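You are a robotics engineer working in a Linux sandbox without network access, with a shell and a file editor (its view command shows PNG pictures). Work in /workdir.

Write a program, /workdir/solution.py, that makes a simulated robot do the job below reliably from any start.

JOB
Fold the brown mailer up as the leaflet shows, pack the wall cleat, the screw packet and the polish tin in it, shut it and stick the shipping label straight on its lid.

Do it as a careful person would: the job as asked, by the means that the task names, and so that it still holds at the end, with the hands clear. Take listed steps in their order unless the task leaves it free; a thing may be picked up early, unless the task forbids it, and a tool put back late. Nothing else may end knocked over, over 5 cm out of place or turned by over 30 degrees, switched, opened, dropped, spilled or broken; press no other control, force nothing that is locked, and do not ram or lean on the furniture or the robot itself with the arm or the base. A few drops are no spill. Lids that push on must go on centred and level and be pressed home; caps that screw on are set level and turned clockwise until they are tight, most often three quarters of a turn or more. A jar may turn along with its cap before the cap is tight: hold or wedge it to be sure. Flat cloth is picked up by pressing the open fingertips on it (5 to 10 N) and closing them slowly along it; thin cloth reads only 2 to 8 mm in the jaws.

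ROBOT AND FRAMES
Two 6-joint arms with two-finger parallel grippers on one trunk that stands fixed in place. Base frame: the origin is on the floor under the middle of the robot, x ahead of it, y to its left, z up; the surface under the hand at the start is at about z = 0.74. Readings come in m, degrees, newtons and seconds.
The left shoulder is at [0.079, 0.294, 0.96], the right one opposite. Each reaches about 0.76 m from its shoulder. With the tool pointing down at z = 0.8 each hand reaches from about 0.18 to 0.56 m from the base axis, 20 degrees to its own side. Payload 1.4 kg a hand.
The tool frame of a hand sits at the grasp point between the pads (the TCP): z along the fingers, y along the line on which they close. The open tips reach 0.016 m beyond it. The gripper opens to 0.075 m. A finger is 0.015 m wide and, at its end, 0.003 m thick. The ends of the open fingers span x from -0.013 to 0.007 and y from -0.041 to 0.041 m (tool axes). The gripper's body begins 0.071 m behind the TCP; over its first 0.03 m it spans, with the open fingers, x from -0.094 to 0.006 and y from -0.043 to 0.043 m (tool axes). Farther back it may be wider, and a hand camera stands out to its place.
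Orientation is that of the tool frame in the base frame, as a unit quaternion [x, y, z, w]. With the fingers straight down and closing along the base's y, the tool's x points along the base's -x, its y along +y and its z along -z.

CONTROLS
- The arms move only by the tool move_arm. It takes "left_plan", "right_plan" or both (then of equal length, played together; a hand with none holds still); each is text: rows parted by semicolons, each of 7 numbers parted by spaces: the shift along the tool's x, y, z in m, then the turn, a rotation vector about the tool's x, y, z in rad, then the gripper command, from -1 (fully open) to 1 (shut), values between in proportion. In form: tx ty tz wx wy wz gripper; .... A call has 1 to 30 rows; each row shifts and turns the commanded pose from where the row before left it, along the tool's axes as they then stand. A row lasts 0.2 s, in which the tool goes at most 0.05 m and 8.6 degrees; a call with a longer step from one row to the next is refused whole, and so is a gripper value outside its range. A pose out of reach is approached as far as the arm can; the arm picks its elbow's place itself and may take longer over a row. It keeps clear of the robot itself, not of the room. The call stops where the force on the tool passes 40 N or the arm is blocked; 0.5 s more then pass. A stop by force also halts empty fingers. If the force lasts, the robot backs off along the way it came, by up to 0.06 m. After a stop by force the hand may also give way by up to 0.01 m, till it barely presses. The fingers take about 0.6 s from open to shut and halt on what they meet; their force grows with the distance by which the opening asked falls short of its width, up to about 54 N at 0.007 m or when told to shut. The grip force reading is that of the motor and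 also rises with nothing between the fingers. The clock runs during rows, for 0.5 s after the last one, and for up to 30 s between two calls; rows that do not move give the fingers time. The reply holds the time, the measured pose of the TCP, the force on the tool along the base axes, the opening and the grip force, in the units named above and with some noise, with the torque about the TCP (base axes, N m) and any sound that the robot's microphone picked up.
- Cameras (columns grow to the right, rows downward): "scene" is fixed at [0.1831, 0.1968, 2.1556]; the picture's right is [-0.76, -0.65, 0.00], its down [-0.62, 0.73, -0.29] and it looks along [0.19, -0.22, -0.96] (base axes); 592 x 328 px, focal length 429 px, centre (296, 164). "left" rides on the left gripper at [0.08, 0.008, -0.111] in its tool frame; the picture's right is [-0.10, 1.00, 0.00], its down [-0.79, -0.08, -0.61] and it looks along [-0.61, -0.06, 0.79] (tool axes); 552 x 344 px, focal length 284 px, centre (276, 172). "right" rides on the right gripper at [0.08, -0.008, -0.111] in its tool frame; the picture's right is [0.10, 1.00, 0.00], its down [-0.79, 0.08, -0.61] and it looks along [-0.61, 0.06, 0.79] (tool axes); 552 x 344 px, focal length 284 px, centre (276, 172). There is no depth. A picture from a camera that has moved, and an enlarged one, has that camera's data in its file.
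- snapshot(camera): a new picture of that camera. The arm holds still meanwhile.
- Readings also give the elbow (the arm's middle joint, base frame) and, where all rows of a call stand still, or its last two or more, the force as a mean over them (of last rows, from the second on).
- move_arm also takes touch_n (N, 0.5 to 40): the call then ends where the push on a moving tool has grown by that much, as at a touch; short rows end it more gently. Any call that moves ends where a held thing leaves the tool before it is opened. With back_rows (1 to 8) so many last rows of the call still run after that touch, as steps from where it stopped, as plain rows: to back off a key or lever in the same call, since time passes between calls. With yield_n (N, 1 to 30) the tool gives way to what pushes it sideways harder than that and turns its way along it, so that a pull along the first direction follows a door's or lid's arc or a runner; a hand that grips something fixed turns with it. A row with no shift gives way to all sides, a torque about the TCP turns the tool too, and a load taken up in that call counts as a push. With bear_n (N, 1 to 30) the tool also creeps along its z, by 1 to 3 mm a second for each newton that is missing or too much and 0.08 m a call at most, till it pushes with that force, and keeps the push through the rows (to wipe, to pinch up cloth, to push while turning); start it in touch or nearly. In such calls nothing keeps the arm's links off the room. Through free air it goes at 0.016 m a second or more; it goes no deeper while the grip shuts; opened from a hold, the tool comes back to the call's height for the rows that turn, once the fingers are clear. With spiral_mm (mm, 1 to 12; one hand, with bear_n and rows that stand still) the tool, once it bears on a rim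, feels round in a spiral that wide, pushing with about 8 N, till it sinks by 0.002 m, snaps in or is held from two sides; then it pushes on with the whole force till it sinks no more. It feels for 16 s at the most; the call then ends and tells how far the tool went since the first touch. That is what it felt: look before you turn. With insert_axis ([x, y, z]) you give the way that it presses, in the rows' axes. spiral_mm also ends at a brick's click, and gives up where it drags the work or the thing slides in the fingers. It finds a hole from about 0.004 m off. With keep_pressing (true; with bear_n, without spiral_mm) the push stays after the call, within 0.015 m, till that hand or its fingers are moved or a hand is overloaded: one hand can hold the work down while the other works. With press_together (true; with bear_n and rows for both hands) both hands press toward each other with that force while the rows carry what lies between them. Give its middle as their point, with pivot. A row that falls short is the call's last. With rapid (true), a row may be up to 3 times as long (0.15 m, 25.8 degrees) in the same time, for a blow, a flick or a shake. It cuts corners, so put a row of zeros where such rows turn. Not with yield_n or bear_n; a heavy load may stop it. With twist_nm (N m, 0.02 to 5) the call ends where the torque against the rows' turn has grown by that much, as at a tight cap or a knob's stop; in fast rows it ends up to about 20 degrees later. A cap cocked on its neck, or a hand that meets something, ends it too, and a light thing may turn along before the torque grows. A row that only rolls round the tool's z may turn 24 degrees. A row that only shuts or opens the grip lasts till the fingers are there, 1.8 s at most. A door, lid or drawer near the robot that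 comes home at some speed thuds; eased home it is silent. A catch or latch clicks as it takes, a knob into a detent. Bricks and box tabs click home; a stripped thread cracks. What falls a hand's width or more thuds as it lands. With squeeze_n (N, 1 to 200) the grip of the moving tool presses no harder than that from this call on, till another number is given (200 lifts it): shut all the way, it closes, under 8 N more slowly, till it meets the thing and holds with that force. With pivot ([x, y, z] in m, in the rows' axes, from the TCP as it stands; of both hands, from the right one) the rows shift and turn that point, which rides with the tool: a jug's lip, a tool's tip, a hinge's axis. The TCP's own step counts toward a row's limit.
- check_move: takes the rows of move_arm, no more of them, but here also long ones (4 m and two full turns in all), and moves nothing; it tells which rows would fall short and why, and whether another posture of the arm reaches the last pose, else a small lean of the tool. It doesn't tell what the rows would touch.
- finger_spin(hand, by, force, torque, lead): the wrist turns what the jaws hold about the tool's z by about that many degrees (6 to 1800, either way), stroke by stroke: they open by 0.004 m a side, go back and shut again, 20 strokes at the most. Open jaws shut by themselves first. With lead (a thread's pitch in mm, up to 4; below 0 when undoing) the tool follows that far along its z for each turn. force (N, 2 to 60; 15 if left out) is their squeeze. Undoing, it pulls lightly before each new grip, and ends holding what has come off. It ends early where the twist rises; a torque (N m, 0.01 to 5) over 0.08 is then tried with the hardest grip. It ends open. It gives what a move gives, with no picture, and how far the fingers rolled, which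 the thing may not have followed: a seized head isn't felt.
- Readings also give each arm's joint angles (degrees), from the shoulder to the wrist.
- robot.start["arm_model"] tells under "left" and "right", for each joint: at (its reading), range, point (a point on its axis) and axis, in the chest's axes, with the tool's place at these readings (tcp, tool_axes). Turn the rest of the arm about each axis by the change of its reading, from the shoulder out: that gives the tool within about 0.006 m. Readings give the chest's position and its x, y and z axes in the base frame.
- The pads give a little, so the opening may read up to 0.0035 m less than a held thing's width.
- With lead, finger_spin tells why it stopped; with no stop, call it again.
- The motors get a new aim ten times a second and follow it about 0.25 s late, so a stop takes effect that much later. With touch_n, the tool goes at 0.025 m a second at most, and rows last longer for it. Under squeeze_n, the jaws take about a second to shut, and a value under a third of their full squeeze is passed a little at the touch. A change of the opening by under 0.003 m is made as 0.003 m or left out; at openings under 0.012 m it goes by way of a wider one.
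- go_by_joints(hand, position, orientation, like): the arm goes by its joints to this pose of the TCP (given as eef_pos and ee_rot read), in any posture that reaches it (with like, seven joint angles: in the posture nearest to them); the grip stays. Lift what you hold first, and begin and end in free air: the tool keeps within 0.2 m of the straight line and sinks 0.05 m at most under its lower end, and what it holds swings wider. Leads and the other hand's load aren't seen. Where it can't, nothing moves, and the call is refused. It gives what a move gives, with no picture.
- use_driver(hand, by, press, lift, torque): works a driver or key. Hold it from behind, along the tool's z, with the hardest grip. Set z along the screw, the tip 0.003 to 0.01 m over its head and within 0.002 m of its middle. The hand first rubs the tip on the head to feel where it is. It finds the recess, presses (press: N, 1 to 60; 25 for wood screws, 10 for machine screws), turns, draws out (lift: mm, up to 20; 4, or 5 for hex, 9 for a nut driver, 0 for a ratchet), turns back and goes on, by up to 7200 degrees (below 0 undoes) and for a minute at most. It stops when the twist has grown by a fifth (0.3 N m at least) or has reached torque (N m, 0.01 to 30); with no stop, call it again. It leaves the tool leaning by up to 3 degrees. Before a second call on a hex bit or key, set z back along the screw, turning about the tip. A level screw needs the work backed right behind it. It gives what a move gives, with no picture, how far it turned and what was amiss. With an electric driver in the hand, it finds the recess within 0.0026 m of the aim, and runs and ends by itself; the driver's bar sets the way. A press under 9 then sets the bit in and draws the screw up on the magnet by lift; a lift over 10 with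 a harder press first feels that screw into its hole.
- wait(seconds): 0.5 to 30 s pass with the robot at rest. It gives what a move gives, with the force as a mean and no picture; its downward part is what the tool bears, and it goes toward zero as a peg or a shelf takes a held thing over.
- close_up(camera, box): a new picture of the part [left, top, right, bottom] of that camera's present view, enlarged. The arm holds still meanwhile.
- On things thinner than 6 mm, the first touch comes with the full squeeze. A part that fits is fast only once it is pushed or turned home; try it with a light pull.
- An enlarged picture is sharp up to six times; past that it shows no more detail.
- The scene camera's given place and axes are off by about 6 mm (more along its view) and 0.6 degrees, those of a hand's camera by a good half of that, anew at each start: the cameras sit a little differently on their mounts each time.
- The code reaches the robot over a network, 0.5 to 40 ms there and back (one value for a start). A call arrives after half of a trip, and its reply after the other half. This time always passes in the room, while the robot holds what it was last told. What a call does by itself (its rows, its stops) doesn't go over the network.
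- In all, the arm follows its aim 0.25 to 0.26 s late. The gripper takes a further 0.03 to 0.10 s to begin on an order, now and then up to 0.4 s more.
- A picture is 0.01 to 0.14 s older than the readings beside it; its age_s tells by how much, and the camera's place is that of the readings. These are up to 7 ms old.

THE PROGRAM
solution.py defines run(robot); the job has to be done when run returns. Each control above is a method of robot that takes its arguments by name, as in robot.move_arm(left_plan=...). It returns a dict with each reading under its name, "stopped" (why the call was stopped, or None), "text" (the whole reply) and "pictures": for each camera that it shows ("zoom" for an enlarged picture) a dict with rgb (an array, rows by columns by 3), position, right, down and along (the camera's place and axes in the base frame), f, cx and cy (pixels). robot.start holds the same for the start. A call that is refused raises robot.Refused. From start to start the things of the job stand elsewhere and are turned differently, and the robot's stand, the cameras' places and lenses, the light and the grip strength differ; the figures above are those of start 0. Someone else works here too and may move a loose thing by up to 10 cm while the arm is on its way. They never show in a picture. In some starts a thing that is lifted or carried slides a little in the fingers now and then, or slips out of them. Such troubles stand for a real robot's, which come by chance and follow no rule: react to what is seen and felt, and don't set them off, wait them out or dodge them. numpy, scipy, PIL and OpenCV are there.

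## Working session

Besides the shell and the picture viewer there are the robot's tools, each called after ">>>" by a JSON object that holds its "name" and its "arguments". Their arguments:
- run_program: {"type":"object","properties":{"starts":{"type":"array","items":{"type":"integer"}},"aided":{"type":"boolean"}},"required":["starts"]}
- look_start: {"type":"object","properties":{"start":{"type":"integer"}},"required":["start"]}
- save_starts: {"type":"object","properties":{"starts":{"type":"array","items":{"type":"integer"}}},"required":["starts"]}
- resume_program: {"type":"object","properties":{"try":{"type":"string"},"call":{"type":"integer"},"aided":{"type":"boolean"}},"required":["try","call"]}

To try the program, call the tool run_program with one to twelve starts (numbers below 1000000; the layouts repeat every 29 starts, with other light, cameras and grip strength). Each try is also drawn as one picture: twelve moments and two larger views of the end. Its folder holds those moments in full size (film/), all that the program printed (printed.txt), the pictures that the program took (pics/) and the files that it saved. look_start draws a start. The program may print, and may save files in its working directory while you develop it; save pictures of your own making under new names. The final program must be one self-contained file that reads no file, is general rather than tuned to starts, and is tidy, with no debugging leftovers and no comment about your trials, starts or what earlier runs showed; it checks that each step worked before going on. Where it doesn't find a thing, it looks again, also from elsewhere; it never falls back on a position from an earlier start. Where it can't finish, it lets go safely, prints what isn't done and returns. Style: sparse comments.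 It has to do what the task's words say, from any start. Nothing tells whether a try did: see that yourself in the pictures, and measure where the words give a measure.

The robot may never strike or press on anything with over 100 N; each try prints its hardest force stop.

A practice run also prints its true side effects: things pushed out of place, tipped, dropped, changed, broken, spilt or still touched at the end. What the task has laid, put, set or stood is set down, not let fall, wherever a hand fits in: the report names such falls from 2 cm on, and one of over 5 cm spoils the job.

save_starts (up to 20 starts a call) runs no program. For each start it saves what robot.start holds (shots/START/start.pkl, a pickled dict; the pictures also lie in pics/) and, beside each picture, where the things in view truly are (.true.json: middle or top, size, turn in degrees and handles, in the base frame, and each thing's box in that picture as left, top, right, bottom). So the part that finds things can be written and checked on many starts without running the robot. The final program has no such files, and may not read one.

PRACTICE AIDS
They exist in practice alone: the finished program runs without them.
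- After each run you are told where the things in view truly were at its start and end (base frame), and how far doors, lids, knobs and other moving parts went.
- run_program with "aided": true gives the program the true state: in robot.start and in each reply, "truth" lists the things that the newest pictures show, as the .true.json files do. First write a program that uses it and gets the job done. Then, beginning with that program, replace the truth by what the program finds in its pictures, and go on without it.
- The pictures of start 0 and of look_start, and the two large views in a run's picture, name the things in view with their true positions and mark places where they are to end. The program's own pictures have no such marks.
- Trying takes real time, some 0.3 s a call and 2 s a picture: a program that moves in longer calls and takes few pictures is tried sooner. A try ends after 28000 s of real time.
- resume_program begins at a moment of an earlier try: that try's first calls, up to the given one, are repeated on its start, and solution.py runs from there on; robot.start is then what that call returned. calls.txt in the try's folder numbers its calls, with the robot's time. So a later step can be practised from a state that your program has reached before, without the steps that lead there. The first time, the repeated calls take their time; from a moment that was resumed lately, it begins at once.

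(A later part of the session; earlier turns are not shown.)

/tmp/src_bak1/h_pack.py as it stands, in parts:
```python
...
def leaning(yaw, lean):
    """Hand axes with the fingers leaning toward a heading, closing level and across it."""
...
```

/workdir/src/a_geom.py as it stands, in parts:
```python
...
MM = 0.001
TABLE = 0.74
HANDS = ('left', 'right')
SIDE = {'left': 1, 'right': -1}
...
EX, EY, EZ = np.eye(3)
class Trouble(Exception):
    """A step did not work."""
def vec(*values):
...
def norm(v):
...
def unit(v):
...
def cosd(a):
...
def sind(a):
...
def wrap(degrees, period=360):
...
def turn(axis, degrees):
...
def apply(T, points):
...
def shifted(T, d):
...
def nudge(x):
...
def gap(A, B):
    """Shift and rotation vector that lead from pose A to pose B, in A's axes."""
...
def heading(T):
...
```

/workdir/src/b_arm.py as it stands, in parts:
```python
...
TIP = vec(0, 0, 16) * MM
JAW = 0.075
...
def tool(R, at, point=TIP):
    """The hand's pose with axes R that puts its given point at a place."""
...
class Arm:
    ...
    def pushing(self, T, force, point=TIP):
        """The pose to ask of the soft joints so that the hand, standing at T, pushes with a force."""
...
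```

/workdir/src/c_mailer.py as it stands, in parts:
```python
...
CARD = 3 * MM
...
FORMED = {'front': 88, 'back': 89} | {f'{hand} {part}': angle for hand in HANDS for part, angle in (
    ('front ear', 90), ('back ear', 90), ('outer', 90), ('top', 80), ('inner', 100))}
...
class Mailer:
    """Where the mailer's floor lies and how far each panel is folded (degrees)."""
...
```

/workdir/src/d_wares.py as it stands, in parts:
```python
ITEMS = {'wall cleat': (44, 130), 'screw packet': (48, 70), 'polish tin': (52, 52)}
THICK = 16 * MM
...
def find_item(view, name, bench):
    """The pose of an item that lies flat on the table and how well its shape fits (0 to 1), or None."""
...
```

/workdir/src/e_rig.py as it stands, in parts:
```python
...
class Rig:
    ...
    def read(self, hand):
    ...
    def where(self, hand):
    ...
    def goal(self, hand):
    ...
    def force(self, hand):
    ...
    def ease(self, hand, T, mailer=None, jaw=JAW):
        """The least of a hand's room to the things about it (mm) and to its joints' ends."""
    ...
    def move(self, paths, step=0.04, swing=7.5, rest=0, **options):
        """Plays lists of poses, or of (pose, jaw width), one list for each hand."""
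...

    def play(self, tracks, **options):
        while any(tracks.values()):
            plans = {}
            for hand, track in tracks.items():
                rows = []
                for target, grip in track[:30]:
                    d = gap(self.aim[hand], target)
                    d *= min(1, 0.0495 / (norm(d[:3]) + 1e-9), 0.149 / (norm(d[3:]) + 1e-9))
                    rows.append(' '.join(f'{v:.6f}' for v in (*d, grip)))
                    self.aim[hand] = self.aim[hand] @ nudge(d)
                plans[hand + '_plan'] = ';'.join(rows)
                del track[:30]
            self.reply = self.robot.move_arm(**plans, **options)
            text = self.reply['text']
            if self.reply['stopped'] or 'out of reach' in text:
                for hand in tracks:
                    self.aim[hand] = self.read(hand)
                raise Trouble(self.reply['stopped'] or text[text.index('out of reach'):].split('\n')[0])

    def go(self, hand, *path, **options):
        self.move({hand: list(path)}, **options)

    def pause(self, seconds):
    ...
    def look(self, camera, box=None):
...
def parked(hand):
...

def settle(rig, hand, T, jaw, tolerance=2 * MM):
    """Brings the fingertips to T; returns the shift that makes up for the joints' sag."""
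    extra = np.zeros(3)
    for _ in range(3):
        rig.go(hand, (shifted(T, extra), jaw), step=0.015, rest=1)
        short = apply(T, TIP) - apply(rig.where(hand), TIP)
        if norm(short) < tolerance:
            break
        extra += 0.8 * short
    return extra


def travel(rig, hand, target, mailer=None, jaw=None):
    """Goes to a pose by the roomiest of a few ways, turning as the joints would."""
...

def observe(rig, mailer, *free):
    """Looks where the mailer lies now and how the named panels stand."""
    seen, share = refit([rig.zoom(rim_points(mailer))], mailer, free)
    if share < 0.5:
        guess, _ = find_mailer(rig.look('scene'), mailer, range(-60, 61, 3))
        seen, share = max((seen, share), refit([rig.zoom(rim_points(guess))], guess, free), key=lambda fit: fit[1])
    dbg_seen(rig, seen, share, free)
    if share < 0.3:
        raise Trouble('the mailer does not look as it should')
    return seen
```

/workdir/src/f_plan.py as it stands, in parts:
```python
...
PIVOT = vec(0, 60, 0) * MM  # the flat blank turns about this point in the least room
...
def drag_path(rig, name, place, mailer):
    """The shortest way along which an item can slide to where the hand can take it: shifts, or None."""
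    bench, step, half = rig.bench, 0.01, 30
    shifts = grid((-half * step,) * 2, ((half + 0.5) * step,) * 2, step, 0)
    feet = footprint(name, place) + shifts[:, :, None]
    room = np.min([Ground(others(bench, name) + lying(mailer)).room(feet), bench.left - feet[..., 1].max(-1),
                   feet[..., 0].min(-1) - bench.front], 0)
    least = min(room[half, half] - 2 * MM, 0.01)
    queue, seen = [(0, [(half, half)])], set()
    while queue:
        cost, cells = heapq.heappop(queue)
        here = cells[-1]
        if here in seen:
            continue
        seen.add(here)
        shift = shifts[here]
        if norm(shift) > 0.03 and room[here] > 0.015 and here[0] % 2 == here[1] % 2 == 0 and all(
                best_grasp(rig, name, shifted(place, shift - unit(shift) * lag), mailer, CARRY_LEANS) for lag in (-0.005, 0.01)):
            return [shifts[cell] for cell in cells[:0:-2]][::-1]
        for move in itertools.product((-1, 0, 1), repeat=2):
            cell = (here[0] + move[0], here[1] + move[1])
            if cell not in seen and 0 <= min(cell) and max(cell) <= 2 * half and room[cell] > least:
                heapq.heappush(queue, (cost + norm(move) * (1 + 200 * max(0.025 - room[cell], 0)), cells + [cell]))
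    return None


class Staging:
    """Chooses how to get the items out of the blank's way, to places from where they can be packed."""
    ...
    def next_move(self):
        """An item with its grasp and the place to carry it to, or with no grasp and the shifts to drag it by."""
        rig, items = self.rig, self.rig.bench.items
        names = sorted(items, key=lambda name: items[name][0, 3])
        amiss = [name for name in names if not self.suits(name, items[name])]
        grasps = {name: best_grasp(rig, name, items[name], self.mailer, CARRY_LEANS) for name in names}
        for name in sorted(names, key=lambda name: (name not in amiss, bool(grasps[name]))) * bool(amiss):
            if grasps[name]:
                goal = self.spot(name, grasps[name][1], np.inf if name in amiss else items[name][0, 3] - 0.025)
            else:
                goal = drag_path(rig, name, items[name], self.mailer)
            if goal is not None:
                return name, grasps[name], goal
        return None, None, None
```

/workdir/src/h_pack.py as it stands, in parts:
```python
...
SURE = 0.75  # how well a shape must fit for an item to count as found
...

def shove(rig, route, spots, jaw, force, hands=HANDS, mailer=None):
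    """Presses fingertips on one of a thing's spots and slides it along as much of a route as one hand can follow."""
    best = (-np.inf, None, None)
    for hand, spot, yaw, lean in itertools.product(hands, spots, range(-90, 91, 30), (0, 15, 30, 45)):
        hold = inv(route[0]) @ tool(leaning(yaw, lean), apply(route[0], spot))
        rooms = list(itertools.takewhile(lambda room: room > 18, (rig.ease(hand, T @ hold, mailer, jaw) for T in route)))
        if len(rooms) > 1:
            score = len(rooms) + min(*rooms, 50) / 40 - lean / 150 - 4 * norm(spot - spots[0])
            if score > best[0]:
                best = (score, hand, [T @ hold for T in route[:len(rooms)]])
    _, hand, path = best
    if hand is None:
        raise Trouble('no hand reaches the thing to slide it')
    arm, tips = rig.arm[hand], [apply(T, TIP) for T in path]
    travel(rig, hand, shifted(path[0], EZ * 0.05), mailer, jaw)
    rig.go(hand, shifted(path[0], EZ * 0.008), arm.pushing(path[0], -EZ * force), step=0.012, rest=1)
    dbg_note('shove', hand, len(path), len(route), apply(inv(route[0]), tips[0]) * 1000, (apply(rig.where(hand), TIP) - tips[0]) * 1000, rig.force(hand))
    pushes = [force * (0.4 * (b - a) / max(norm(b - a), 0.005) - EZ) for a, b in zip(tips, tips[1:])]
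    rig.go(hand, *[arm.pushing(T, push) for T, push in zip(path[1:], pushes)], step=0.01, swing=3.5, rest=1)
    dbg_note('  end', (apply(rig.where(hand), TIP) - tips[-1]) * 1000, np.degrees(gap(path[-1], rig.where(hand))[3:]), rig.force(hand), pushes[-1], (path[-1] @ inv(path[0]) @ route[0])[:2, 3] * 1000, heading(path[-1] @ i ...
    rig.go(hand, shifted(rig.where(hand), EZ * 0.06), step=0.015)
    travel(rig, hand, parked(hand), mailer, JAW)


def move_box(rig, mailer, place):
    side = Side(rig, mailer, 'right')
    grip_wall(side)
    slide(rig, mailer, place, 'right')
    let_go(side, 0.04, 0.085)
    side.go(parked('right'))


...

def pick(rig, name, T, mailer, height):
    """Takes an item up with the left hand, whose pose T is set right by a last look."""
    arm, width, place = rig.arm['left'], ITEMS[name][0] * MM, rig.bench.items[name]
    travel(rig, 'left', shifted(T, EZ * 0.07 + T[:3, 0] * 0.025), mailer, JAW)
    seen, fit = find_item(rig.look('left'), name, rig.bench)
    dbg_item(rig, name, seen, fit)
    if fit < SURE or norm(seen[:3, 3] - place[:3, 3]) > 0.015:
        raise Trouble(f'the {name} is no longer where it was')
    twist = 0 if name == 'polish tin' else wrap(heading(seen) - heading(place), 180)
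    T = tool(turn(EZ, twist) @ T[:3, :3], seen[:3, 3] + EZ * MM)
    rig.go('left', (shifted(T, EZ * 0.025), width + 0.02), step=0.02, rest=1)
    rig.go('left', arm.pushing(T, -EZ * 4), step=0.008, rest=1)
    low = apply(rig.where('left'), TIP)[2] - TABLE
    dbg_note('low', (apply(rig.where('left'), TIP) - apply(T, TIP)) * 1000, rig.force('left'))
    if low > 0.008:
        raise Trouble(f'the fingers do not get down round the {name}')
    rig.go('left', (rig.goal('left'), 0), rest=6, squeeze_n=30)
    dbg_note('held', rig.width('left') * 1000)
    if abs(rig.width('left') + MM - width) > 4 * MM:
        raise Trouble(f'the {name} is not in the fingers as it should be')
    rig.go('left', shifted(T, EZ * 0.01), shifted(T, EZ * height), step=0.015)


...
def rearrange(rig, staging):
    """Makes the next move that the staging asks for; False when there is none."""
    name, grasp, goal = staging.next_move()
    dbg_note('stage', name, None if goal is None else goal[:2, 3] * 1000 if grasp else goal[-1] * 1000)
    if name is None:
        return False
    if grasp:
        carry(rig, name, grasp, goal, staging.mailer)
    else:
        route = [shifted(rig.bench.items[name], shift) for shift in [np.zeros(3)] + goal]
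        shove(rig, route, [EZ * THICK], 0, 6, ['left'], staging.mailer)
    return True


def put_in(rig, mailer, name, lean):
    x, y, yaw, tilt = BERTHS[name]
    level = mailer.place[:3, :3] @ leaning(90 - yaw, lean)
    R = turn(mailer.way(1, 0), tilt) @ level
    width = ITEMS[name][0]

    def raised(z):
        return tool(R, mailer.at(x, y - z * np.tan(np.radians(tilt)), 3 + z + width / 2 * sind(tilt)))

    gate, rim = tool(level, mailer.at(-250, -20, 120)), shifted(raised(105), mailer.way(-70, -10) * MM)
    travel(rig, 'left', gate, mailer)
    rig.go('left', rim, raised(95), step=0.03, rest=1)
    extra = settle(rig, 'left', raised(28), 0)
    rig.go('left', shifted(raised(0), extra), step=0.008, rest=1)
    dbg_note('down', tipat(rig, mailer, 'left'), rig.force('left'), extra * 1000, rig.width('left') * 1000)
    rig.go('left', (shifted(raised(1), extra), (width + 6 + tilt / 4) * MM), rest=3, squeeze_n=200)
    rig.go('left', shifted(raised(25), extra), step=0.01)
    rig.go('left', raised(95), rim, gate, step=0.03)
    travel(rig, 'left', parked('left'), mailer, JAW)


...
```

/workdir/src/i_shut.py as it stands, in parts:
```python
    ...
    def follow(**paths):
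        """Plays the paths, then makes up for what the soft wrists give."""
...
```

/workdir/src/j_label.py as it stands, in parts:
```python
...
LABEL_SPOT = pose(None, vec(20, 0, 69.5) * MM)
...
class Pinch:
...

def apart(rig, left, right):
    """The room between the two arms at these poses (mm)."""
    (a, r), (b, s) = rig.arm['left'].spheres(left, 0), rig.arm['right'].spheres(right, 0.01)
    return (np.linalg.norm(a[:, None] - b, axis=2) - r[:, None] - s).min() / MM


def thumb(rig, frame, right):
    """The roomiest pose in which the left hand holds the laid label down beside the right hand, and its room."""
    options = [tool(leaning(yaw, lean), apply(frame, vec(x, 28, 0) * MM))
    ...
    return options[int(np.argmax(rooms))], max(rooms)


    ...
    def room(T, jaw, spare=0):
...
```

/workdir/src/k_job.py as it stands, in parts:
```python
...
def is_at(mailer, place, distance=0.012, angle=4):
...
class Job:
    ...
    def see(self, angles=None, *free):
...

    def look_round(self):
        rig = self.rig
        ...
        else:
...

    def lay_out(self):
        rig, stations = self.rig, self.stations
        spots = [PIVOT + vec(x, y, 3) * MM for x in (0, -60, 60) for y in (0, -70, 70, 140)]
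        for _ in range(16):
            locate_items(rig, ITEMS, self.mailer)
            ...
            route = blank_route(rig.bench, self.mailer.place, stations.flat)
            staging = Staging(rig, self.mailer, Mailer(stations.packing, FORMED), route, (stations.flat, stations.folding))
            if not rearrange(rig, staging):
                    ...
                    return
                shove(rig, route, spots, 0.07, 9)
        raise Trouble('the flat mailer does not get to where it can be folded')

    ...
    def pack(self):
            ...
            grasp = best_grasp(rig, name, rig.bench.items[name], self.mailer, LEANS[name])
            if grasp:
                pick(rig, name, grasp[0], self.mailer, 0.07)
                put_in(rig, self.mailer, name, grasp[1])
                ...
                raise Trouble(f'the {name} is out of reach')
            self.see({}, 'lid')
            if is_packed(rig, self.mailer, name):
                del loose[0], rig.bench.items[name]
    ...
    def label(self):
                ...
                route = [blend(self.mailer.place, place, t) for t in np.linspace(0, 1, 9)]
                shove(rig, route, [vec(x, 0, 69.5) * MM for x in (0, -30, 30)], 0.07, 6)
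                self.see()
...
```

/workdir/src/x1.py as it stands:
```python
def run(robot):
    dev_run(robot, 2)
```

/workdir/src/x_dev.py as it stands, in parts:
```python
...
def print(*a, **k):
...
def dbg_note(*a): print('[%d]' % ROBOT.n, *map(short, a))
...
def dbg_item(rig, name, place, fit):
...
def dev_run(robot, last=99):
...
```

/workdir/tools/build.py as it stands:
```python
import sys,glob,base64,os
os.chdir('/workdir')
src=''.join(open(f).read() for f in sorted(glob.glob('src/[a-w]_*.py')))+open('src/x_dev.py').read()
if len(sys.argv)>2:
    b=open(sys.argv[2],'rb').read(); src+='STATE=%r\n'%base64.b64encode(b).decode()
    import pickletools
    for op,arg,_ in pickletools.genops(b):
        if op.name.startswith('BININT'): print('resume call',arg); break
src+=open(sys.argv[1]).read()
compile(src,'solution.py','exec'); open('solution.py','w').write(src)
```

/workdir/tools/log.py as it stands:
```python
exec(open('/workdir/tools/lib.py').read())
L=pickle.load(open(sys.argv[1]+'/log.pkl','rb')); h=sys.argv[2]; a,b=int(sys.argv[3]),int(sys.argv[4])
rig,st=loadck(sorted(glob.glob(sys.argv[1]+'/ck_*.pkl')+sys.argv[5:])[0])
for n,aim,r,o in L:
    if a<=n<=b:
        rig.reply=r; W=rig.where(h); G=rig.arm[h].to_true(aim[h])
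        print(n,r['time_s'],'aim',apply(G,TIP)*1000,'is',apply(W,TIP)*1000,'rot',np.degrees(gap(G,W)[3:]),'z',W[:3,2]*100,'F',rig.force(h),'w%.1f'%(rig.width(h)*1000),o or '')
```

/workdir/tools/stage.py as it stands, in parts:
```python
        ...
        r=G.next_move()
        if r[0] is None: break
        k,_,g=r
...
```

View /workdir/v/a.png

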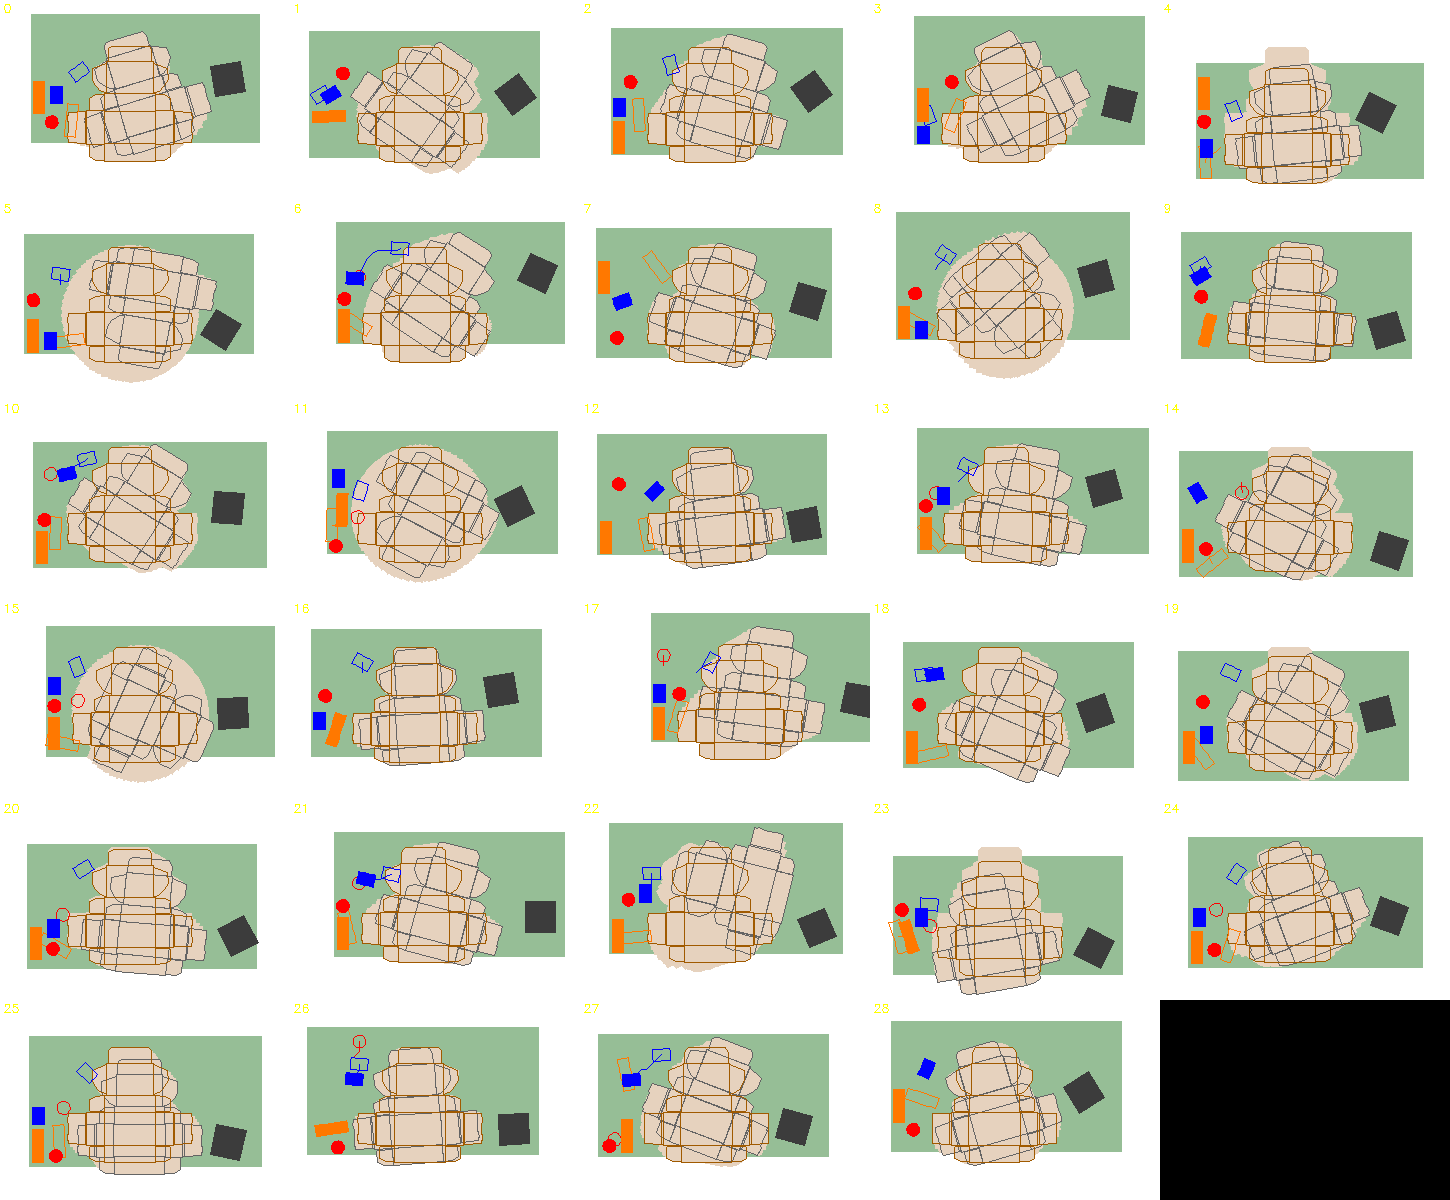

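```bash
cd /workdir && python3 tools/mont.py v/a.png 2 0.9 runs/070_start6/pics/07[012]*.png runs/070_start6/pics/058_left.png
```

```text
(no output)
```

View /workdir/v/a.png

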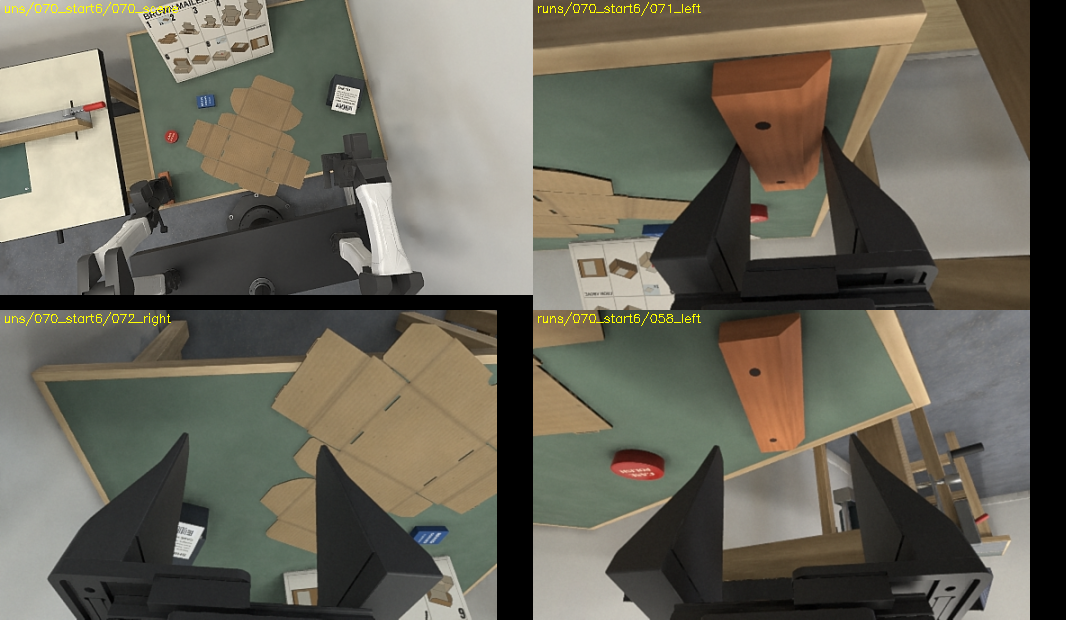

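```bash
cd /workdir && python3 - <<'E'
f='src/h_pack.py'; s=open(f).read()
a=s.index("def shove("); b=s.index("def move_box(")
s=s[:a]+'''def following(rig, hand, points, mailer):
    """The longest run of poses, all leaning alike, that puts a hand's shut fingers on these points; and its room."""
    best = (-np.inf, [])
    for yaw, lean in itertools.product((-25, -55, 5), (15, 30, 45)):
        poses = [tool(leaning(SIDE[hand] * yaw, lean), point) for point in points]
        rooms = list(itertools.takewhile(lambda room: room > 18, (rig.ease(hand, T, mailer, 0) for T in poses)))
        score = len(rooms) + min(rooms + [40]) / 50 - lean / 200
        if score > best[0]:
            best = (score, poses[:len(rooms)])
    return best


def shove(rig, route, holds, force, mailer=None):
    """Presses fingertips on a thing and slides it along as much of a route as they can follow.

    Each of the holds names a spot on the thing for one hand or for both; the best one is used."""
    best = (0, None)
    for hold in holds:
        scores, paths = zip(*[following(rig, hand, [apply(T, spot) for T in route], mailer) for hand, spot in hold.items()])
        stages = list(itertools.takewhile(lambda poses: len(poses) == 1 or apart(rig, *poses) > 30, zip(*paths)))
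        if len(stages) > 1 and len(stages) + min(scores) % 1 > best[0]:
            best = (len(stages) + min(scores) % 1, dict(zip(hold, zip(*stages))))
    paths = best[1]
    if paths is None:
        raise Trouble('no hand reaches the thing to slide it')
    for hand, path in paths.items():
        travel(rig, hand, shifted(path[0], EZ * 0.04), mailer, 0)
    rig.move({hand: [shifted(path[0], EZ * 0.008), rig.arm[hand].pushing(path[0], -EZ * force)]
              for hand, path in paths.items()}, step=0.012, rest=1)
    dbg_note('shove', best[0], len(route), *[((apply(rig.where(h), TIP) - apply(p[0], TIP)) * 1000, rig.force(h)) for h, p in paths.items()])
    rig.move({hand: [rig.arm[hand].pushing(B, force * (0.45 * unit(B[:3, 3] - A[:3, 3] - EZ * MM) - EZ))
                     for A, B in zip(path, path[1:])] for hand, path in paths.items()}, step=0.011, rest=1)
    dbg_note('  end', *[((apply(rig.where(h), TIP) - apply(p[-1], TIP)) * 1000, rig.force(h)) for h, p in paths.items()], route[int(best[0]) - 1][:2, 3] * 1000, heading(route[int(best[0]) - 1]))
    rig.move({hand: [shifted(rig.where(hand), EZ * 0.06)] for hand in paths}, step=0.015)
    for hand in paths:
        travel(rig, hand, parked(hand), mailer, JAW)


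def two_holds(middle, reach, angles):
    return [{hand: middle + SIDE[hand] * reach * vec(cosd(a), sind(a), 0) for hand in HANDS} for a in angles]


'''+s[b:]
s=s.replace("shove(rig, route, [EZ * THICK], 0, 6, ['left'], staging.mailer)","shove(rig, route, [{'left': EZ * THICK}], 6, staging.mailer)")
open(f,'w').write(s)
f='src/j_label.py'; s=open(f).read()
a=s.index("def apart("); b=s.index("def thumb(")
ap=s[a:b]; s=s[:a]+s[b:]; open(f,'w').write(s)
f='src/e_rig.py'; s=open(f).read()
s=s.replace("def settle(",ap+"def settle("); open(f,'w').write(s)
f='src/k_job.py'; s=open(f).read()
s=s.replace("        spots = [PIVOT + vec(x, y, 3) * MM for x in (0, -60, 60) for y in (0, -70, 70, 140)]\n","        holds = [hold for middle in (0.01, 0.06) for hold in two_holds(vec(0, middle, CARD), 0.1, range(0, 360, 20))]\n")
s=s.replace("shove(rig, route, spots, 0.07, 9)","shove(rig, route, holds, 6)")
s=s.replace("shove(rig, route, [vec(x, 0, 69.5) * MM for x in (0, -30, 30)], 0.07, 6)","shove(rig, route, two_holds(EZ * LABEL_SPOT[2, 3], 0.07, (160, 180, 200)), 5)")
open(f,'w').write(s)
E
python3 tools/build.py src/x1.py runs/070_start6/ck_1.pkl
```

```text
resume call 44
```

>>> {"name": "resume_program", "arguments": {"try": "070_start6", "call": 44, "aided": true}}

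```text
start 6: the program ran to its end; ended at 102 s after 29 calls; force stops 0; side effects: none; picture: runs/071_start6/film.png
truly, at the start (base frame, m): brown mailer middle [0.439, -0.043, 0.741], turned -123.0 degrees; wall cleat middle [0.388, 0.258, 0.748], turned 148.0 degrees; brown mailer inside top [0.442, -0.045, 0.743], turned -123.0 degrees; screw packet middle [0.686, 0.08, 0.748], turned -4.0 degrees; polish tin middle [0.572, 0.244, 0.748], turned -33.0 degrees; shipping label middle [0.56, -0.459, 0.815], turned -115.0 degrees; brown mailer front wall middle [0.355, 0.011, 0.741], turned to 0.0 degrees (shut 90.0, open 0.0); brown mailer left front ear middle [0.426, 0.119, 0.741], turned to -0.0 degrees (shut 90.0, open 0.0); brown mailer right front ear middle [0.286, -0.099, 0.741], turned to -0.0 degrees (shut 90.0, open 0.0); brown mailer right outer wall middle [0.364, -0.159, 0.741], turned to 0.0 degrees (shut 90.0, open 0.0); brown mailer right wall top middle [0.343, -0.191, 0.741], turned to 0.0 degrees (shut 90.0, open 0.0); brown mailer right inner wall middle [0.323, -0.222, 0.741], turned to 0.0 degrees (shut 90.0, open 0.0); brown mailer left outer wall middle [0.514, 0.073, 0.741], turned to 0.0 degrees (shut 90.0, open 0.0); brown mailer right back ear middle [0.452, -0.205, 0.741], turned to 0.0 degrees (shut 90.0, open 0.0); brown mailer left wall top middle [0.534, 0.105, 0.741], turned to 0.0 degrees (shut 90.0, open 0.0); brown mailer left inner wall middle [0.554, 0.136, 0.741], turned to 0.0 degrees (shut 90.0, open 0.0)
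truly, at the end (base frame, m): brown mailer middle [0.439, -0.043, 0.741], turned -123.0 degrees; wall cleat middle [0.373, 0.304, 0.748], turned 91.0 degrees; brown mailer inside top [0.442, -0.045, 0.743], turned -123.0 degrees; screw packet middle [0.686, 0.08, 0.748], turned -4.0 degrees; polish tin middle [0.541, 0.312, 0.748], turned -36.0 degrees; shipping label middle [0.56, -0.459, 0.815], turned -115.0 degrees; brown mailer left inner wall middle [0.554, 0.136, 0.741], turned to 0.0 degrees (shut 90.0, open 0.0); brown mailer left wall top middle [0.534, 0.105, 0.741], turned to 0.0 degrees (shut 90.0, open 0.0); brown mailer left outer wall middle [0.514, 0.073, 0.741], turned to 0.0 degrees (shut 90.0, open 0.0); brown mailer left front ear middle [0.426, 0.119, 0.741], turned to -0.0 degrees (shut 90.0, open 0.0); brown mailer left back ear middle [0.592, 0.012, 0.741], turned to 0.0 degrees (shut 90.0, open 0.0); brown mailer right inner wall middle [0.323, -0.222, 0.741], turned to 0.0 degrees (shut 90.0, open 0.0); brown mailer right wall top middle [0.343, -0.191, 0.741], turned to 0.0 degrees (shut 90.0, open 0.0); brown mailer right outer wall middle [0.364, -0.159, 0.741], turned to 0.0 degrees (shut 90.0, open 0.0); fence lock lever middle [0.69, 0.46, 0.935], turned to -0.0 degrees (shut 0.0, open 75.0); brown mailer front wall middle [0.355, 0.011, 0.741], turned to 0.0 degrees (shut 90.0, open 0.0)
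truly, parts that move: brown mailer front wall turns from 90 (shut) to 0 (open) degrees: 0 at the start, 0 to 0 on the way, 0 at the end; brown mailer left front ear turns from 90 (shut) to 0 (open) degrees: -0 at the start, -0 to -0 on the way, -0 at the end; brown mailer right front ear turns from 90 (shut) to 0 (open) degrees: -0 at the start, -0 to -0 on the way, -0 at the end; brown mailer right outer wall turns from 90 (shut) to 0 (open) degrees: 0 at the start, 0 to 0 on the way, 0 at the end; brown mailer right wall top turns from 90 (shut) to 0 (open) degrees: 0 at the start, 0 to 0 on the way, 0 at the end; brown mailer right inner wall turns from 90 (shut) to 0 (open) degrees: 0 at the start, 0 to 0 on the way, 0 at the end; brown mailer left outer wall turns from 90 (shut) to 0 (open) degrees: 0 at the start, 0 to 0 on the way, 0 at the end; brown mailer right back ear turns from 90 (shut) to 0 (open) degrees: 0 at the start, 0 to 0 on the way, 0 at the end
FAILED lay_out 70 Trouble('the polish tin is not in the fingers as it should be')
```

```bash
cd /workdir && grep -v '^ *File\|^    \|\^^' runs/071_start6/log.txt | cut -c1-200; python3 tools/log.py runs/071_start6 left 49 71 runs/070_start6/ck_1.pkl
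```

```text
[47]    cleat 0.91 [390.7 257.2] 147 | [388. 258. 748.] 148.0
[47]   packet 0.89 [694.2  72.9] 172 | [686.  80. 748.] -4.0
[47]   sh tin 0.84 [582.2 238.4] 167 | [572. 244. 748.] -33.0
[48] seen [445.1 -47.2] -123.5 0.86 | (439 -43 -123 0) 
[48] stage wall cleat [380. 302.]
[50]    cleat 0.94 [396.3 255.2] 147 | [388. 258. 748.] 148.0
[52] low [-6.4  0.5  0.3] [-2.9 -0.8 13.8]
[53] held 43.1
[64]    cleat 0.92 [376.4 304.1] 91 | [373. 304. 748.] 91.0
[64]   packet 0.89 [694.2  72.9] 172 | [686.  80. 748.] -4.0
[64]   sh tin 0.84 [582.1 238.4] 168 | [572. 244. 748.] -33.0
[65] seen [445.1 -47.3] -123.5 0.85 | (439 -43 -123 0) 
[65] stage polish tin [490. 292.]
[67]   sh tin 0.92 [580.7 237.5] 96 | [572. 244. 748.] -33.0
[69] low [-7.9  0.8 -0.7] [-1.  -0.5  9.3]
[70] held 0.00
Traceback (most recent call last):
<run_path>.Trouble: the polish tin is not in the fingers as it should be

(439 -43 -123 0) 
49 61.8 aim [378.8 239.1 797.5] is [377.9 238.5 798.1] rot [0.  0.7 0.6] z [ 26.9  40.9 -87.2] F [-0.4 -0.1  2.4] w75.0 
51 63.0 aim [396.3 255.2 766. ] is [395.  254.  766.1] rot [-0.3  0.2 -0.2] z [ 26.7  42.  -86.8] F [-3.5  0.4  1.1] w64.0 
52 64.5 aim [391.4 254.2 737.9] is [389.9 255.6 741.3] rot [-0.6 -0.4  0. ] z [ 25.1  42.3 -87. ] F [-2.9 -0.8 13.8] w63.6 
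53 67.4 aim [391.4 254.2 737.9] is [392.4 254.3 741.2] rot [ 0.1 -0.4  0. ] z [ 26.2  41.7 -87. ] F [-2.8 -1.  10.3] w43.1 {'squeeze_n': 30}
54 68.6 aim [396.3 255.2 781. ] is [398.9 252.7 778.9] rot [ 0.5  0.2 -0.1] z [ 27.9  41.2 -86.8] F [ 0.6  0.1 -3.3] w43.1 
55 71.8 aim [380. 302. 781.] is [376.3 302.  778.2] rot [-0.2  0.9 -0.4] z [ 48.7   0.4 -87.3] F [ 2.4 -0.7 -1.2] w43.1 
56 72.9 aim [380. 302. 751.] is [376.1 301.7 749.2] rot [-0.3  0.9 -0.2] z [ 48.7   0.4 -87.3] F [-2.4 -0.5  1.2] w43.1 
57 73.8 aim [383.1 302.3 752.4] is [382.7 301.5 752.3] rot [-0.1  0.  -0.1] z [ 49.9   0.2 -86.6] F [-2.5 -1.1 -0.9] w43.1 
58 74.8 aim [380.9 302.7 751.4] is [380.1 302.2 750.9] rot [-0.4  0.4 -0.1] z [ 49.4   0.6 -86.9] F [-0.7 -1.5  0.7] w43.1 
59 75.9 aim [380.9 302.7 739.4] is [376.  302.4 740.2] rot [-0.2  1.2 -0.1] z [ 48.2   0.4 -87.6] F [-7.3 -1.8 23.7] w43.1 
60 78.3 aim [380.9 302.7 739.4] is [376.3 297.5 741.9] rot [ 0.8  1.2 -0.6] z [ 48.1  -1.5 -87.6] F [-2.9 -3.1  6.9] w59.9 {'squeeze_n': 200}
61 79.8 aim [380.9 302.7 801.4] is [384.8 301.  801. ] rot [ 0.2 -1.  -0.1] z [ 51.6  -0.4 -85.7] F [-0.4 -0.4 -2.5] w60.2 
62 83.2 aim [270. 320. 960.] is [272.2 318.5 959.3] rot [ 0.3 -0.5 -0.3] z [   1.    -0.4 -100. ] F [-2.2 -1.6 -2.5] w75.0 
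66 93.8 aim [559.4 244.5 801.4] is [557.2 245.4 801.6] rot [-0.2  0.4 -0.5] z [ 32.5  -8.3 -94.2] F [-6.7  1.3  0.4] w75.0 
68 95.2 aim [580.7 237.5 766. ] is [578.9 237.3 766.2] rot [-0.1  0.3  0.2] z [ 32.7  -8.5 -94.1] F [-7.9  1.3  1.5] w72.0 
69 96.8 aim [574.1 238.4 734.9] is [572.8 238.3 740.3] rot [-0.5  0.3  0.2] z [ 30.5  -7.6 -94.9] F [-1.  -0.5  9.3] w71.8 
70 101.7 aim [574.1 238.4 734.9] is [576.6 238.4 740.3] rot [-0.3 -0.2  0.2] z [ 31.2  -8.1 -94.7] F [-3.3  0.4  8.7] w0.0 {'squeeze_n': 30}
```

```bash
cd /workdir && python3 - <<'E'
f='src/e_rig.py'; s=open(f).read()
a=s.index("    def play(self"); b=s.index("    def go(self")
s=s[:a]+'''    def play(self, tracks, **options):
        while any(tracks.values()):
            plans, aim = {}, dict(self.aim)
            for hand, track in tracks.items():
                rows = []
                for target, grip in track[:30]:
                    d = gap(aim[hand], target)
                    d *= min(1, 0.0495 / (norm(d[:3]) + 1e-9), 0.149 / (norm(d[3:]) + 1e-9))
                    rows.append(' '.join(f'{v:.6f}' for v in (*d, grip)))
                    aim[hand] = aim[hand] @ nudge(d)
                plans[hand + '_plan'] = ';'.join(rows)
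                del track[:30]
            try:
                self.reply = self.robot.move_arm(**plans, **options)
            except self.robot.Refused as refusal:
                raise Trouble(f'a move was refused: {refusal}') from None
            self.aim = aim
            if self.reply['stopped'] or 'out of reach' in self.reply['text']:
                self.aim |= {hand: self.read(hand) for hand in tracks}
                raise Trouble(self.reply['stopped'] or 'a pose was out of reach')

'''+s[b:]
s=s.replace("def observe(",'''def free_hands(rig, mailer):
    """Opens the fingers a little, backs them out of whatever they were at and brings the hands home."""
    for hand in HANDS:
        for way in (-rig.where(hand)[:3, 2] * 0.06, EZ * 0.06, EZ * 0.1):
            T = rig.where(hand)
            if norm(T[:3, 3] - parked(hand)[:3, 3]) < 0.02:
                break
            try:
                rig.go(hand, (T, min(rig.width(hand) + 0.014, JAW)), rest=2, squeeze_n=200)
                rig.go(hand, shifted(T, way), step=0.012)
                travel(rig, hand, parked(hand), mailer, JAW)
            except Trouble:
                continue


def observe(''')
open(f,'w').write(s)

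f='src/h_pack.py'; s=open(f).read()
a=s.index("def pick("); b=s.index("def put_in(")
s=s[:a]+'''def pick(rig, name, T, mailer):
    """Grips an item with the left hand, whose pose T is set right by a last look and returned."""
    arm, width, place = rig.arm['left'], ITEMS[name][0] * MM, rig.bench.items[name]
    travel(rig, 'left', shifted(T, EZ * 0.07 + T[:3, 0] * 0.025), mailer, JAW)
    seen, fit = find_item(rig.look('left'), name, rig.bench)
    dbg_item(rig, name, seen, fit)
    if fit < SURE or norm(seen[:3, 3] - place[:3, 3]) > 0.015:
        raise Trouble(f'the {name} is no longer where it was')
    twist = 0 if name == 'polish tin' else wrap(heading(seen) - heading(place), 180)
    T = tool(turn(EZ, twist) @ T[:3, :3], seen[:3, 3] + EZ * MM)
    rig.go('left', (shifted(T, EZ * 0.025), width + 0.02), step=0.02, rest=1)
    rig.go('left', arm.pushing(T, -EZ * 2), step=0.008, rest=1)
    dbg_note('low', (apply(rig.where('left'), TIP) - apply(T, TIP)) * 1000, rig.force('left'))
    if apply(rig.where('left'), TIP)[2] > TABLE + 0.008:
        raise Trouble(f'the fingers do not get down round the {name}')
    rig.go('left', (rig.goal('left'), 0), rest=6, squeeze_n=30)
    dbg_note('held', rig.width('left') * 1000)
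    if not is_held(rig, name):
        raise Trouble(f'the {name} is not in the fingers')
    return T


def is_held(rig, name):
    return rig.grip['left'] == 1 and abs(rig.width('left') / MM + 1 - ITEMS[name][0]) < 4


def set_down(rig, name, T, mailer):
    travel(rig, 'left', shifted(T, EZ * 0.035), mailer)
    extra = settle(rig, 'left', shifted(T, EZ * 0.012), 0, 3 * MM)
    rig.go('left', shifted(T, extra + EZ * 2 * MM), step=0.005, rest=1)
    dbg_note('set', (apply(rig.where('left'), TIP) - apply(T, TIP)) * 1000, rig.force('left'))
    rig.go('left', (rig.goal('left'), ITEMS[name][0] * MM + 0.016), rest=3, squeeze_n=200)
    rig.go('left', shifted(T, extra + EZ * 0.06), step=0.015)


def carry(rig, name, grasp, mailer, goal=None):
    """Takes an item to a place on the table or, with no place given, into the box; failing that, back."""
    T = pick(rig, name, grasp[0], mailer)
    try:
        rig.go('left', shifted(T, EZ * 0.01), shifted(T, EZ * 0.035), step=0.012)
        if goal is None:
            put_in(rig, mailer, name, grasp[1])
        else:
            set_down(rig, name, tool(leaning(heading(goal) - 90, grasp[1]), goal[:3, 3] + EZ * MM), mailer)
    except Trouble:
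        if is_held(rig, name):
            rig.go('left', shifted(rig.where('left'), EZ * (0.03 if goal is not None else 0.09)), step=0.015)
            set_down(rig, name, T, mailer)
        raise


def rearrange(rig, mailer, name, grasp, goal):
    """Carries an item to a place or, with no grasp, drags it by some shifts."""
    dbg_note('stage', name, goal[:2, 3] * 1000 if grasp else goal[-1] * 1000)
    if grasp:
        carry(rig, name, grasp, mailer, goal)
    else:
        route = [shifted(rig.bench.items[name], shift) for shift in [np.zeros(3)] + goal]
        shove(rig, route, [{'left': EZ * THICK}], 6, mailer)


'''+s[b:]
s=s.replace("    rig.go('left', shifted(raised(0), extra), step=0.008, rest=1)","    rig.go('left', shifted(raised(2), extra), step=0.007, rest=1)").replace("(shifted(raised(1), extra), (width","(shifted(raised(2), extra), (width")
open(f,'w').write(s)

f='src/f_plan.py'; s=open(f).read()
s=s.replace("        return None, None, None","        return None"); open(f,'w').write(s)
f='tools/stage.py'; s=open(f).read()
s=s.replace("if r[0] is None","if r is None"); open(f,'w').write(s)

f='src/k_job.py'; s=open(f).read()
s=s.replace("    def look_round(self):",'''    def attempt(self, move, *args):
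        """Makes a move; if it goes wrong the hands come home, so that what has come of it can be seen."""
        try:
            move(self.rig, *args)
        except Trouble as trouble:
            print(f'Looking again, as {trouble}')
            free_hands(self.rig, self.mailer)

    def look_round(self):''')
a=s.index("            staging = Staging("); b=s.index("        raise Trouble('the flat mailer does not get")
s=s[:a]+'''            box = Mailer(stations.packing, FORMED)
            move = Staging(rig, self.mailer, box, route, (stations.flat, stations.folding)).next_move()
            if move:
                self.attempt(rearrange, self.mailer, *move)
            elif is_at(self.mailer, stations.flat):
                return
            else:
                self.attempt(shove, route, holds, 6)
'''+s[b:]
a=s.index("            if grasp:\n"); b=s.index("            self.see({}, 'lid')\n            if is_packed")
s=s[:a]+'''            move = None if grasp else Staging(rig, self.mailer, self.mailer).next_move()
            if grasp:
                self.attempt(carry, name, grasp, self.mailer)
            elif move:
                self.attempt(rearrange, self.mailer, *move)
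            else:
                raise Trouble(f'the {name} is out of reach')
'''+s[b:]
open(f,'w').write(s)
E
cat > src/x1.py <<'E'
def run(robot):
    dev_run(robot)
E
cat > tools/show.sh <<'E'
#!/bin/bash
# show.sh run [grep pattern]
grep -v '^ *File\|^    \|\^^\|sight \|^Traceback' runs/$1*/log.txt | grep -E "${2:-.}" | cut -c1-${3:-210}
E
chmod +x tools/show.sh; python3 tools/build.py src/x1.py
```

```text
(no output)
```

>>> {"name": "run_program", "arguments": {"starts": [5,6], "aided": true}}

```text
start 5: the program ran to its end; ended at 134 s after 98 calls; force stops 0; side effects: none; picture: runs/072_start5/film.png
truly, at the start (base frame, m): brown mailer middle [0.538, -0.093, 0.741], turned 80.0 degrees; wall cleat middle [0.316, 0.247, 0.748], turned -172.0 degrees; brown mailer inside top [0.534, -0.092, 0.743], turned 80.0 degrees; screw packet middle [0.583, 0.277, 0.748], turned -8.0 degrees; polish tin middle [0.479, 0.386, 0.748], turned 123.0 degrees; shipping label middle [0.335, -0.348, 0.815], turned -122.0 degrees; brown mailer right lid wing middle [0.363, 0.058, 0.741], turned to 0.0 degrees (shut 90.0, open 0.0); brown mailer tuck flap middle [0.249, -0.041, 0.741], turned to -0.0 degrees (shut 90.0, open 0.0); brown mailer lid middle [0.343, -0.058, 0.741], turned to 0.0 degrees (shut 90.0, open 0.0); brown mailer right back ear middle [0.464, 0.052, 0.741], turned to 0.0 degrees (shut 90.0, open 0.0); brown mailer left lid wing middle [0.321, -0.174, 0.741], turned to 0.0 degrees (shut 90.0, open 0.0); brown mailer back wall middle [0.439, -0.075, 0.741], turned to -0.0 degrees (shut 90.0, open 0.0); brown mailer right inner wall middle [0.576, 0.117, 0.741], turned to 0.0 degrees (shut 90.0, open 0.0); brown mailer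 left back ear middle [0.418, -0.203, 0.741], turned to 0.0 degrees (shut 90.0, open 0.0); brown mailer right wall top middle [0.569, 0.08, 0.741], turned to 0.0 degrees (shut 90.0, open 0.0); brown mailer right outer wall middle [0.562, 0.043, 0.741], turned to 0.0 degrees (shut 90.0, open 0.0)
truly, at the end (base frame, m): brown mailer middle [0.437, 0.097, 0.742], turned -178.0 degrees; wall cleat middle [0.318, 0.403, 0.748], turned -89.0 degrees; brown mailer inside top [0.437, 0.093, 0.743], turned -178.0 degrees; screw packet middle [0.299, 0.332, 0.748], turned 91.0 degrees; polish tin middle [0.479, 0.386, 0.748], turned 123.0 degrees; shipping label middle [0.335, -0.348, 0.815], turned -122.0 degrees; label feeder middle [0.363, -0.365, 0.777], turned -122.0 degrees; brown mailer right front ear middle [0.303, 0.191, 0.742], turned to 0.2 degrees (shut 90.0, open 0.0); brown mailer tuck flap middle [0.449, -0.196, 0.742], turned to 0.0 degrees (shut 90.0, open 0.0); brown mailer right lid wing middle [0.327, -0.107, 0.742], turned to 0.8 degrees (shut 90.0, open 0.0); brown mailer front wall middle [0.433, 0.197, 0.742], turned to 0.1 degrees (shut 90.0, open 0.0); brown mailer right wall top middle [0.261, 0.09, 0.742], turned to -0.1 degrees (shut 90.0, open 0.0); brown mailer right outer wall middle [0.299, 0.092, 0.742], turned to 0.0 degrees (shut 90.0, open 0.0); brown mailer right inner wall middle [0.224, 0.089, 0.741], turned to -0.0 degrees (shut 90.0, open 0.0); brown mailer lid middle [0.445, -0.101, 0.742], turned to 0.0 degrees (shut 90.0, open 0.0); brown mailer right back ear middle [0.311, -0.007, 0.742], turned to 0.0 degrees (shut 90.0, open 0.0)
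truly, parts that move: brown mailer right lid wing turns from 90 (shut) to 0 (open) degrees: 0 at the start, 0 to 0.8 on the way, 0.8 at the end; brown mailer tuck flap turns from 90 (shut) to 0 (open) degrees: -0 at the start, -0 to -0 on the way, 0 at the end; brown mailer lid turns from 90 (shut) to 0 (open) degrees: 0 at the start, 0 to 0.1 on the way, 0 at the end; brown mailer right back ear turns from 90 (shut) to 0 (open) degrees: 0 at the start, 0 to 0.6 on the way, 0 at the end; brown mailer left lid wing turns from 90 (shut) to 0 (open) degrees: 0 at the start, 0 to 0.6 on the way, 0.6 at the end; brown mailer back wall turns from 90 (shut) to 0 (open) degrees: -0 at the start, -0.1 to -0 on the way, -0 at the end; brown mailer right inner wall turns from 90 (shut) to 0 (open) degrees: 0 at the start, 0 to 0 on the way, -0 at the end; brown mailer left back ear turns from 90 (shut) to 0 (open) degrees: 0 at the start, 0 to 0.9 on the way, 0.9 at the end
FAILED lay_out 95 Trouble('the mailer does not look as it should')

start 6: the program ran to its end; ended at 204 s after 140 calls; force stops 0; side effects: none; picture: runs/072_start6/film.png
truly, at the start (base frame, m): brown mailer middle [0.439, -0.043, 0.741], turned -123.0 degrees; wall cleat middle [0.388, 0.258, 0.748], turned 148.0 degrees; brown mailer inside top [0.442, -0.045, 0.743], turned -123.0 degrees; screw packet middle [0.686, 0.08, 0.748], turned -4.0 degrees; polish tin middle [0.572, 0.244, 0.748], turned -33.0 degrees; shipping label middle [0.56, -0.459, 0.815], turned -115.0 degrees; brown mailer front wall middle [0.355, 0.011, 0.741], turned to 0.0 degrees (shut 90.0, open 0.0); brown mailer left front ear middle [0.426, 0.119, 0.741], turned to -0.0 degrees (shut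 90.0, open 0.0); brown mailer right front ear middle [0.286, -0.099, 0.741], turned to -0.0 degrees (shut 90.0, open 0.0); brown mailer right outer wall middle [0.364, -0.159, 0.741], turned to 0.0 degrees (shut 90.0, open 0.0); brown mailer right wall top middle [0.343, -0.191, 0.741], turned to 0.0 degrees (shut 90.0, open 0.0); brown mailer right inner wall middle [0.323, -0.222, 0.741], turned to 0.0 degrees (shut 90.0, open 0.0); brown mailer left outer wall middle [0.514, 0.073, 0.741], turned to 0.0 degrees (shut 90.0, open 0.0); brown mailer right back ear middle [0.452, -0.205, 0.741], turned to 0.0 degrees (shut 90.0, open 0.0); brown mailer left wall top middle [0.534, 0.105, 0.741], turned to 0.0 degrees (shut 90.0, open 0.0); brown mailer left inner wall middle [0.554, 0.136, 0.741], turned to 0.0 degrees (shut 90.0, open 0.0)
truly, at the end (base frame, m): brown mailer middle [0.439, -0.043, 0.741], turned -123.0 degrees; wall cleat middle [0.377, 0.305, 0.748], turned 91.0 degrees; brown mailer inside top [0.442, -0.045, 0.743], turned -123.0 degrees; screw packet middle [0.691, 0.078, 0.748], turned -5.0 degrees; polish tin middle [0.484, 0.304, 0.748], turned -5.0 degrees; shipping label middle [0.56, -0.459, 0.815], turned -115.0 degrees; brown mailer right inner wall middle [0.323, -0.222, 0.741], turned to 0.0 degrees (shut 90.0, open 0.0); brown mailer right wall top middle [0.343, -0.191, 0.741], turned to 0.0 degrees (shut 90.0, open 0.0); brown mailer right outer wall middle [0.364, -0.159, 0.741], turned to 0.0 degrees (shut 90.0, open 0.0); brown mailer right back ear middle [0.452, -0.205, 0.741], turned to 0.0 degrees (shut 90.0, open 0.0); brown mailer right front ear middle [0.286, -0.099, 0.741], turned to -0.0 degrees (shut 90.0, open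 0.0); brown mailer left front ear middle [0.426, 0.119, 0.741], turned to -0.0 degrees (shut 90.0, open 0.0); brown mailer right lid wing middle [0.542, -0.25, 0.741], turned to 0.0 degrees (shut 90.0, open 0.0); brown mailer front wall middle [0.355, 0.011, 0.741], turned to 0.0 degrees (shut 90.0, open 0.0); brown mailer back wall middle [0.523, -0.097, 0.741], turned to -0.0 degrees (shut 90.0, open 0.0); label feeder middle [0.59, -0.473, 0.777], turned -115.0 degrees
truly, parts that move: brown mailer front wall turns from 90 (shut) to 0 (open) degrees: 0 at the start, 0 to 0 on the way, 0 at the end; brown mailer left front ear turns from 90 (shut) to 0 (open) degrees: -0 at the start, -0 to -0 on the way, -0 at the end; brown mailer right front ear turns from 90 (shut) to 0 (open) degrees: -0 at the start, -0 to -0 on the way, -0 at the end; brown mailer right outer wall turns from 90 (shut) to 0 (open) degrees: 0 at the start, 0 to 0 on the way, 0 at the end; brown mailer right wall top turns from 90 (shut) to 0 (open) degrees: 0 at the start, 0 to 0 on the way, 0 at the end; brown mailer right inner wall turns from 90 (shut) to 0 (open) degrees: 0 at the start, 0 to 0 on the way, 0 at the end; brown mailer left outer wall turns from 90 (shut) to 0 (open) degrees: 0 at the start, 0 to 0 on the way, 0 at the end; brown mailer right back ear turns from 90 (shut) to 0 (open) degrees: 0 at the start, 0 to 0 on the way, 0 at the end
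FAILED lay_out 137 Trouble('the flat mailer does not get to where it can be folded')
```

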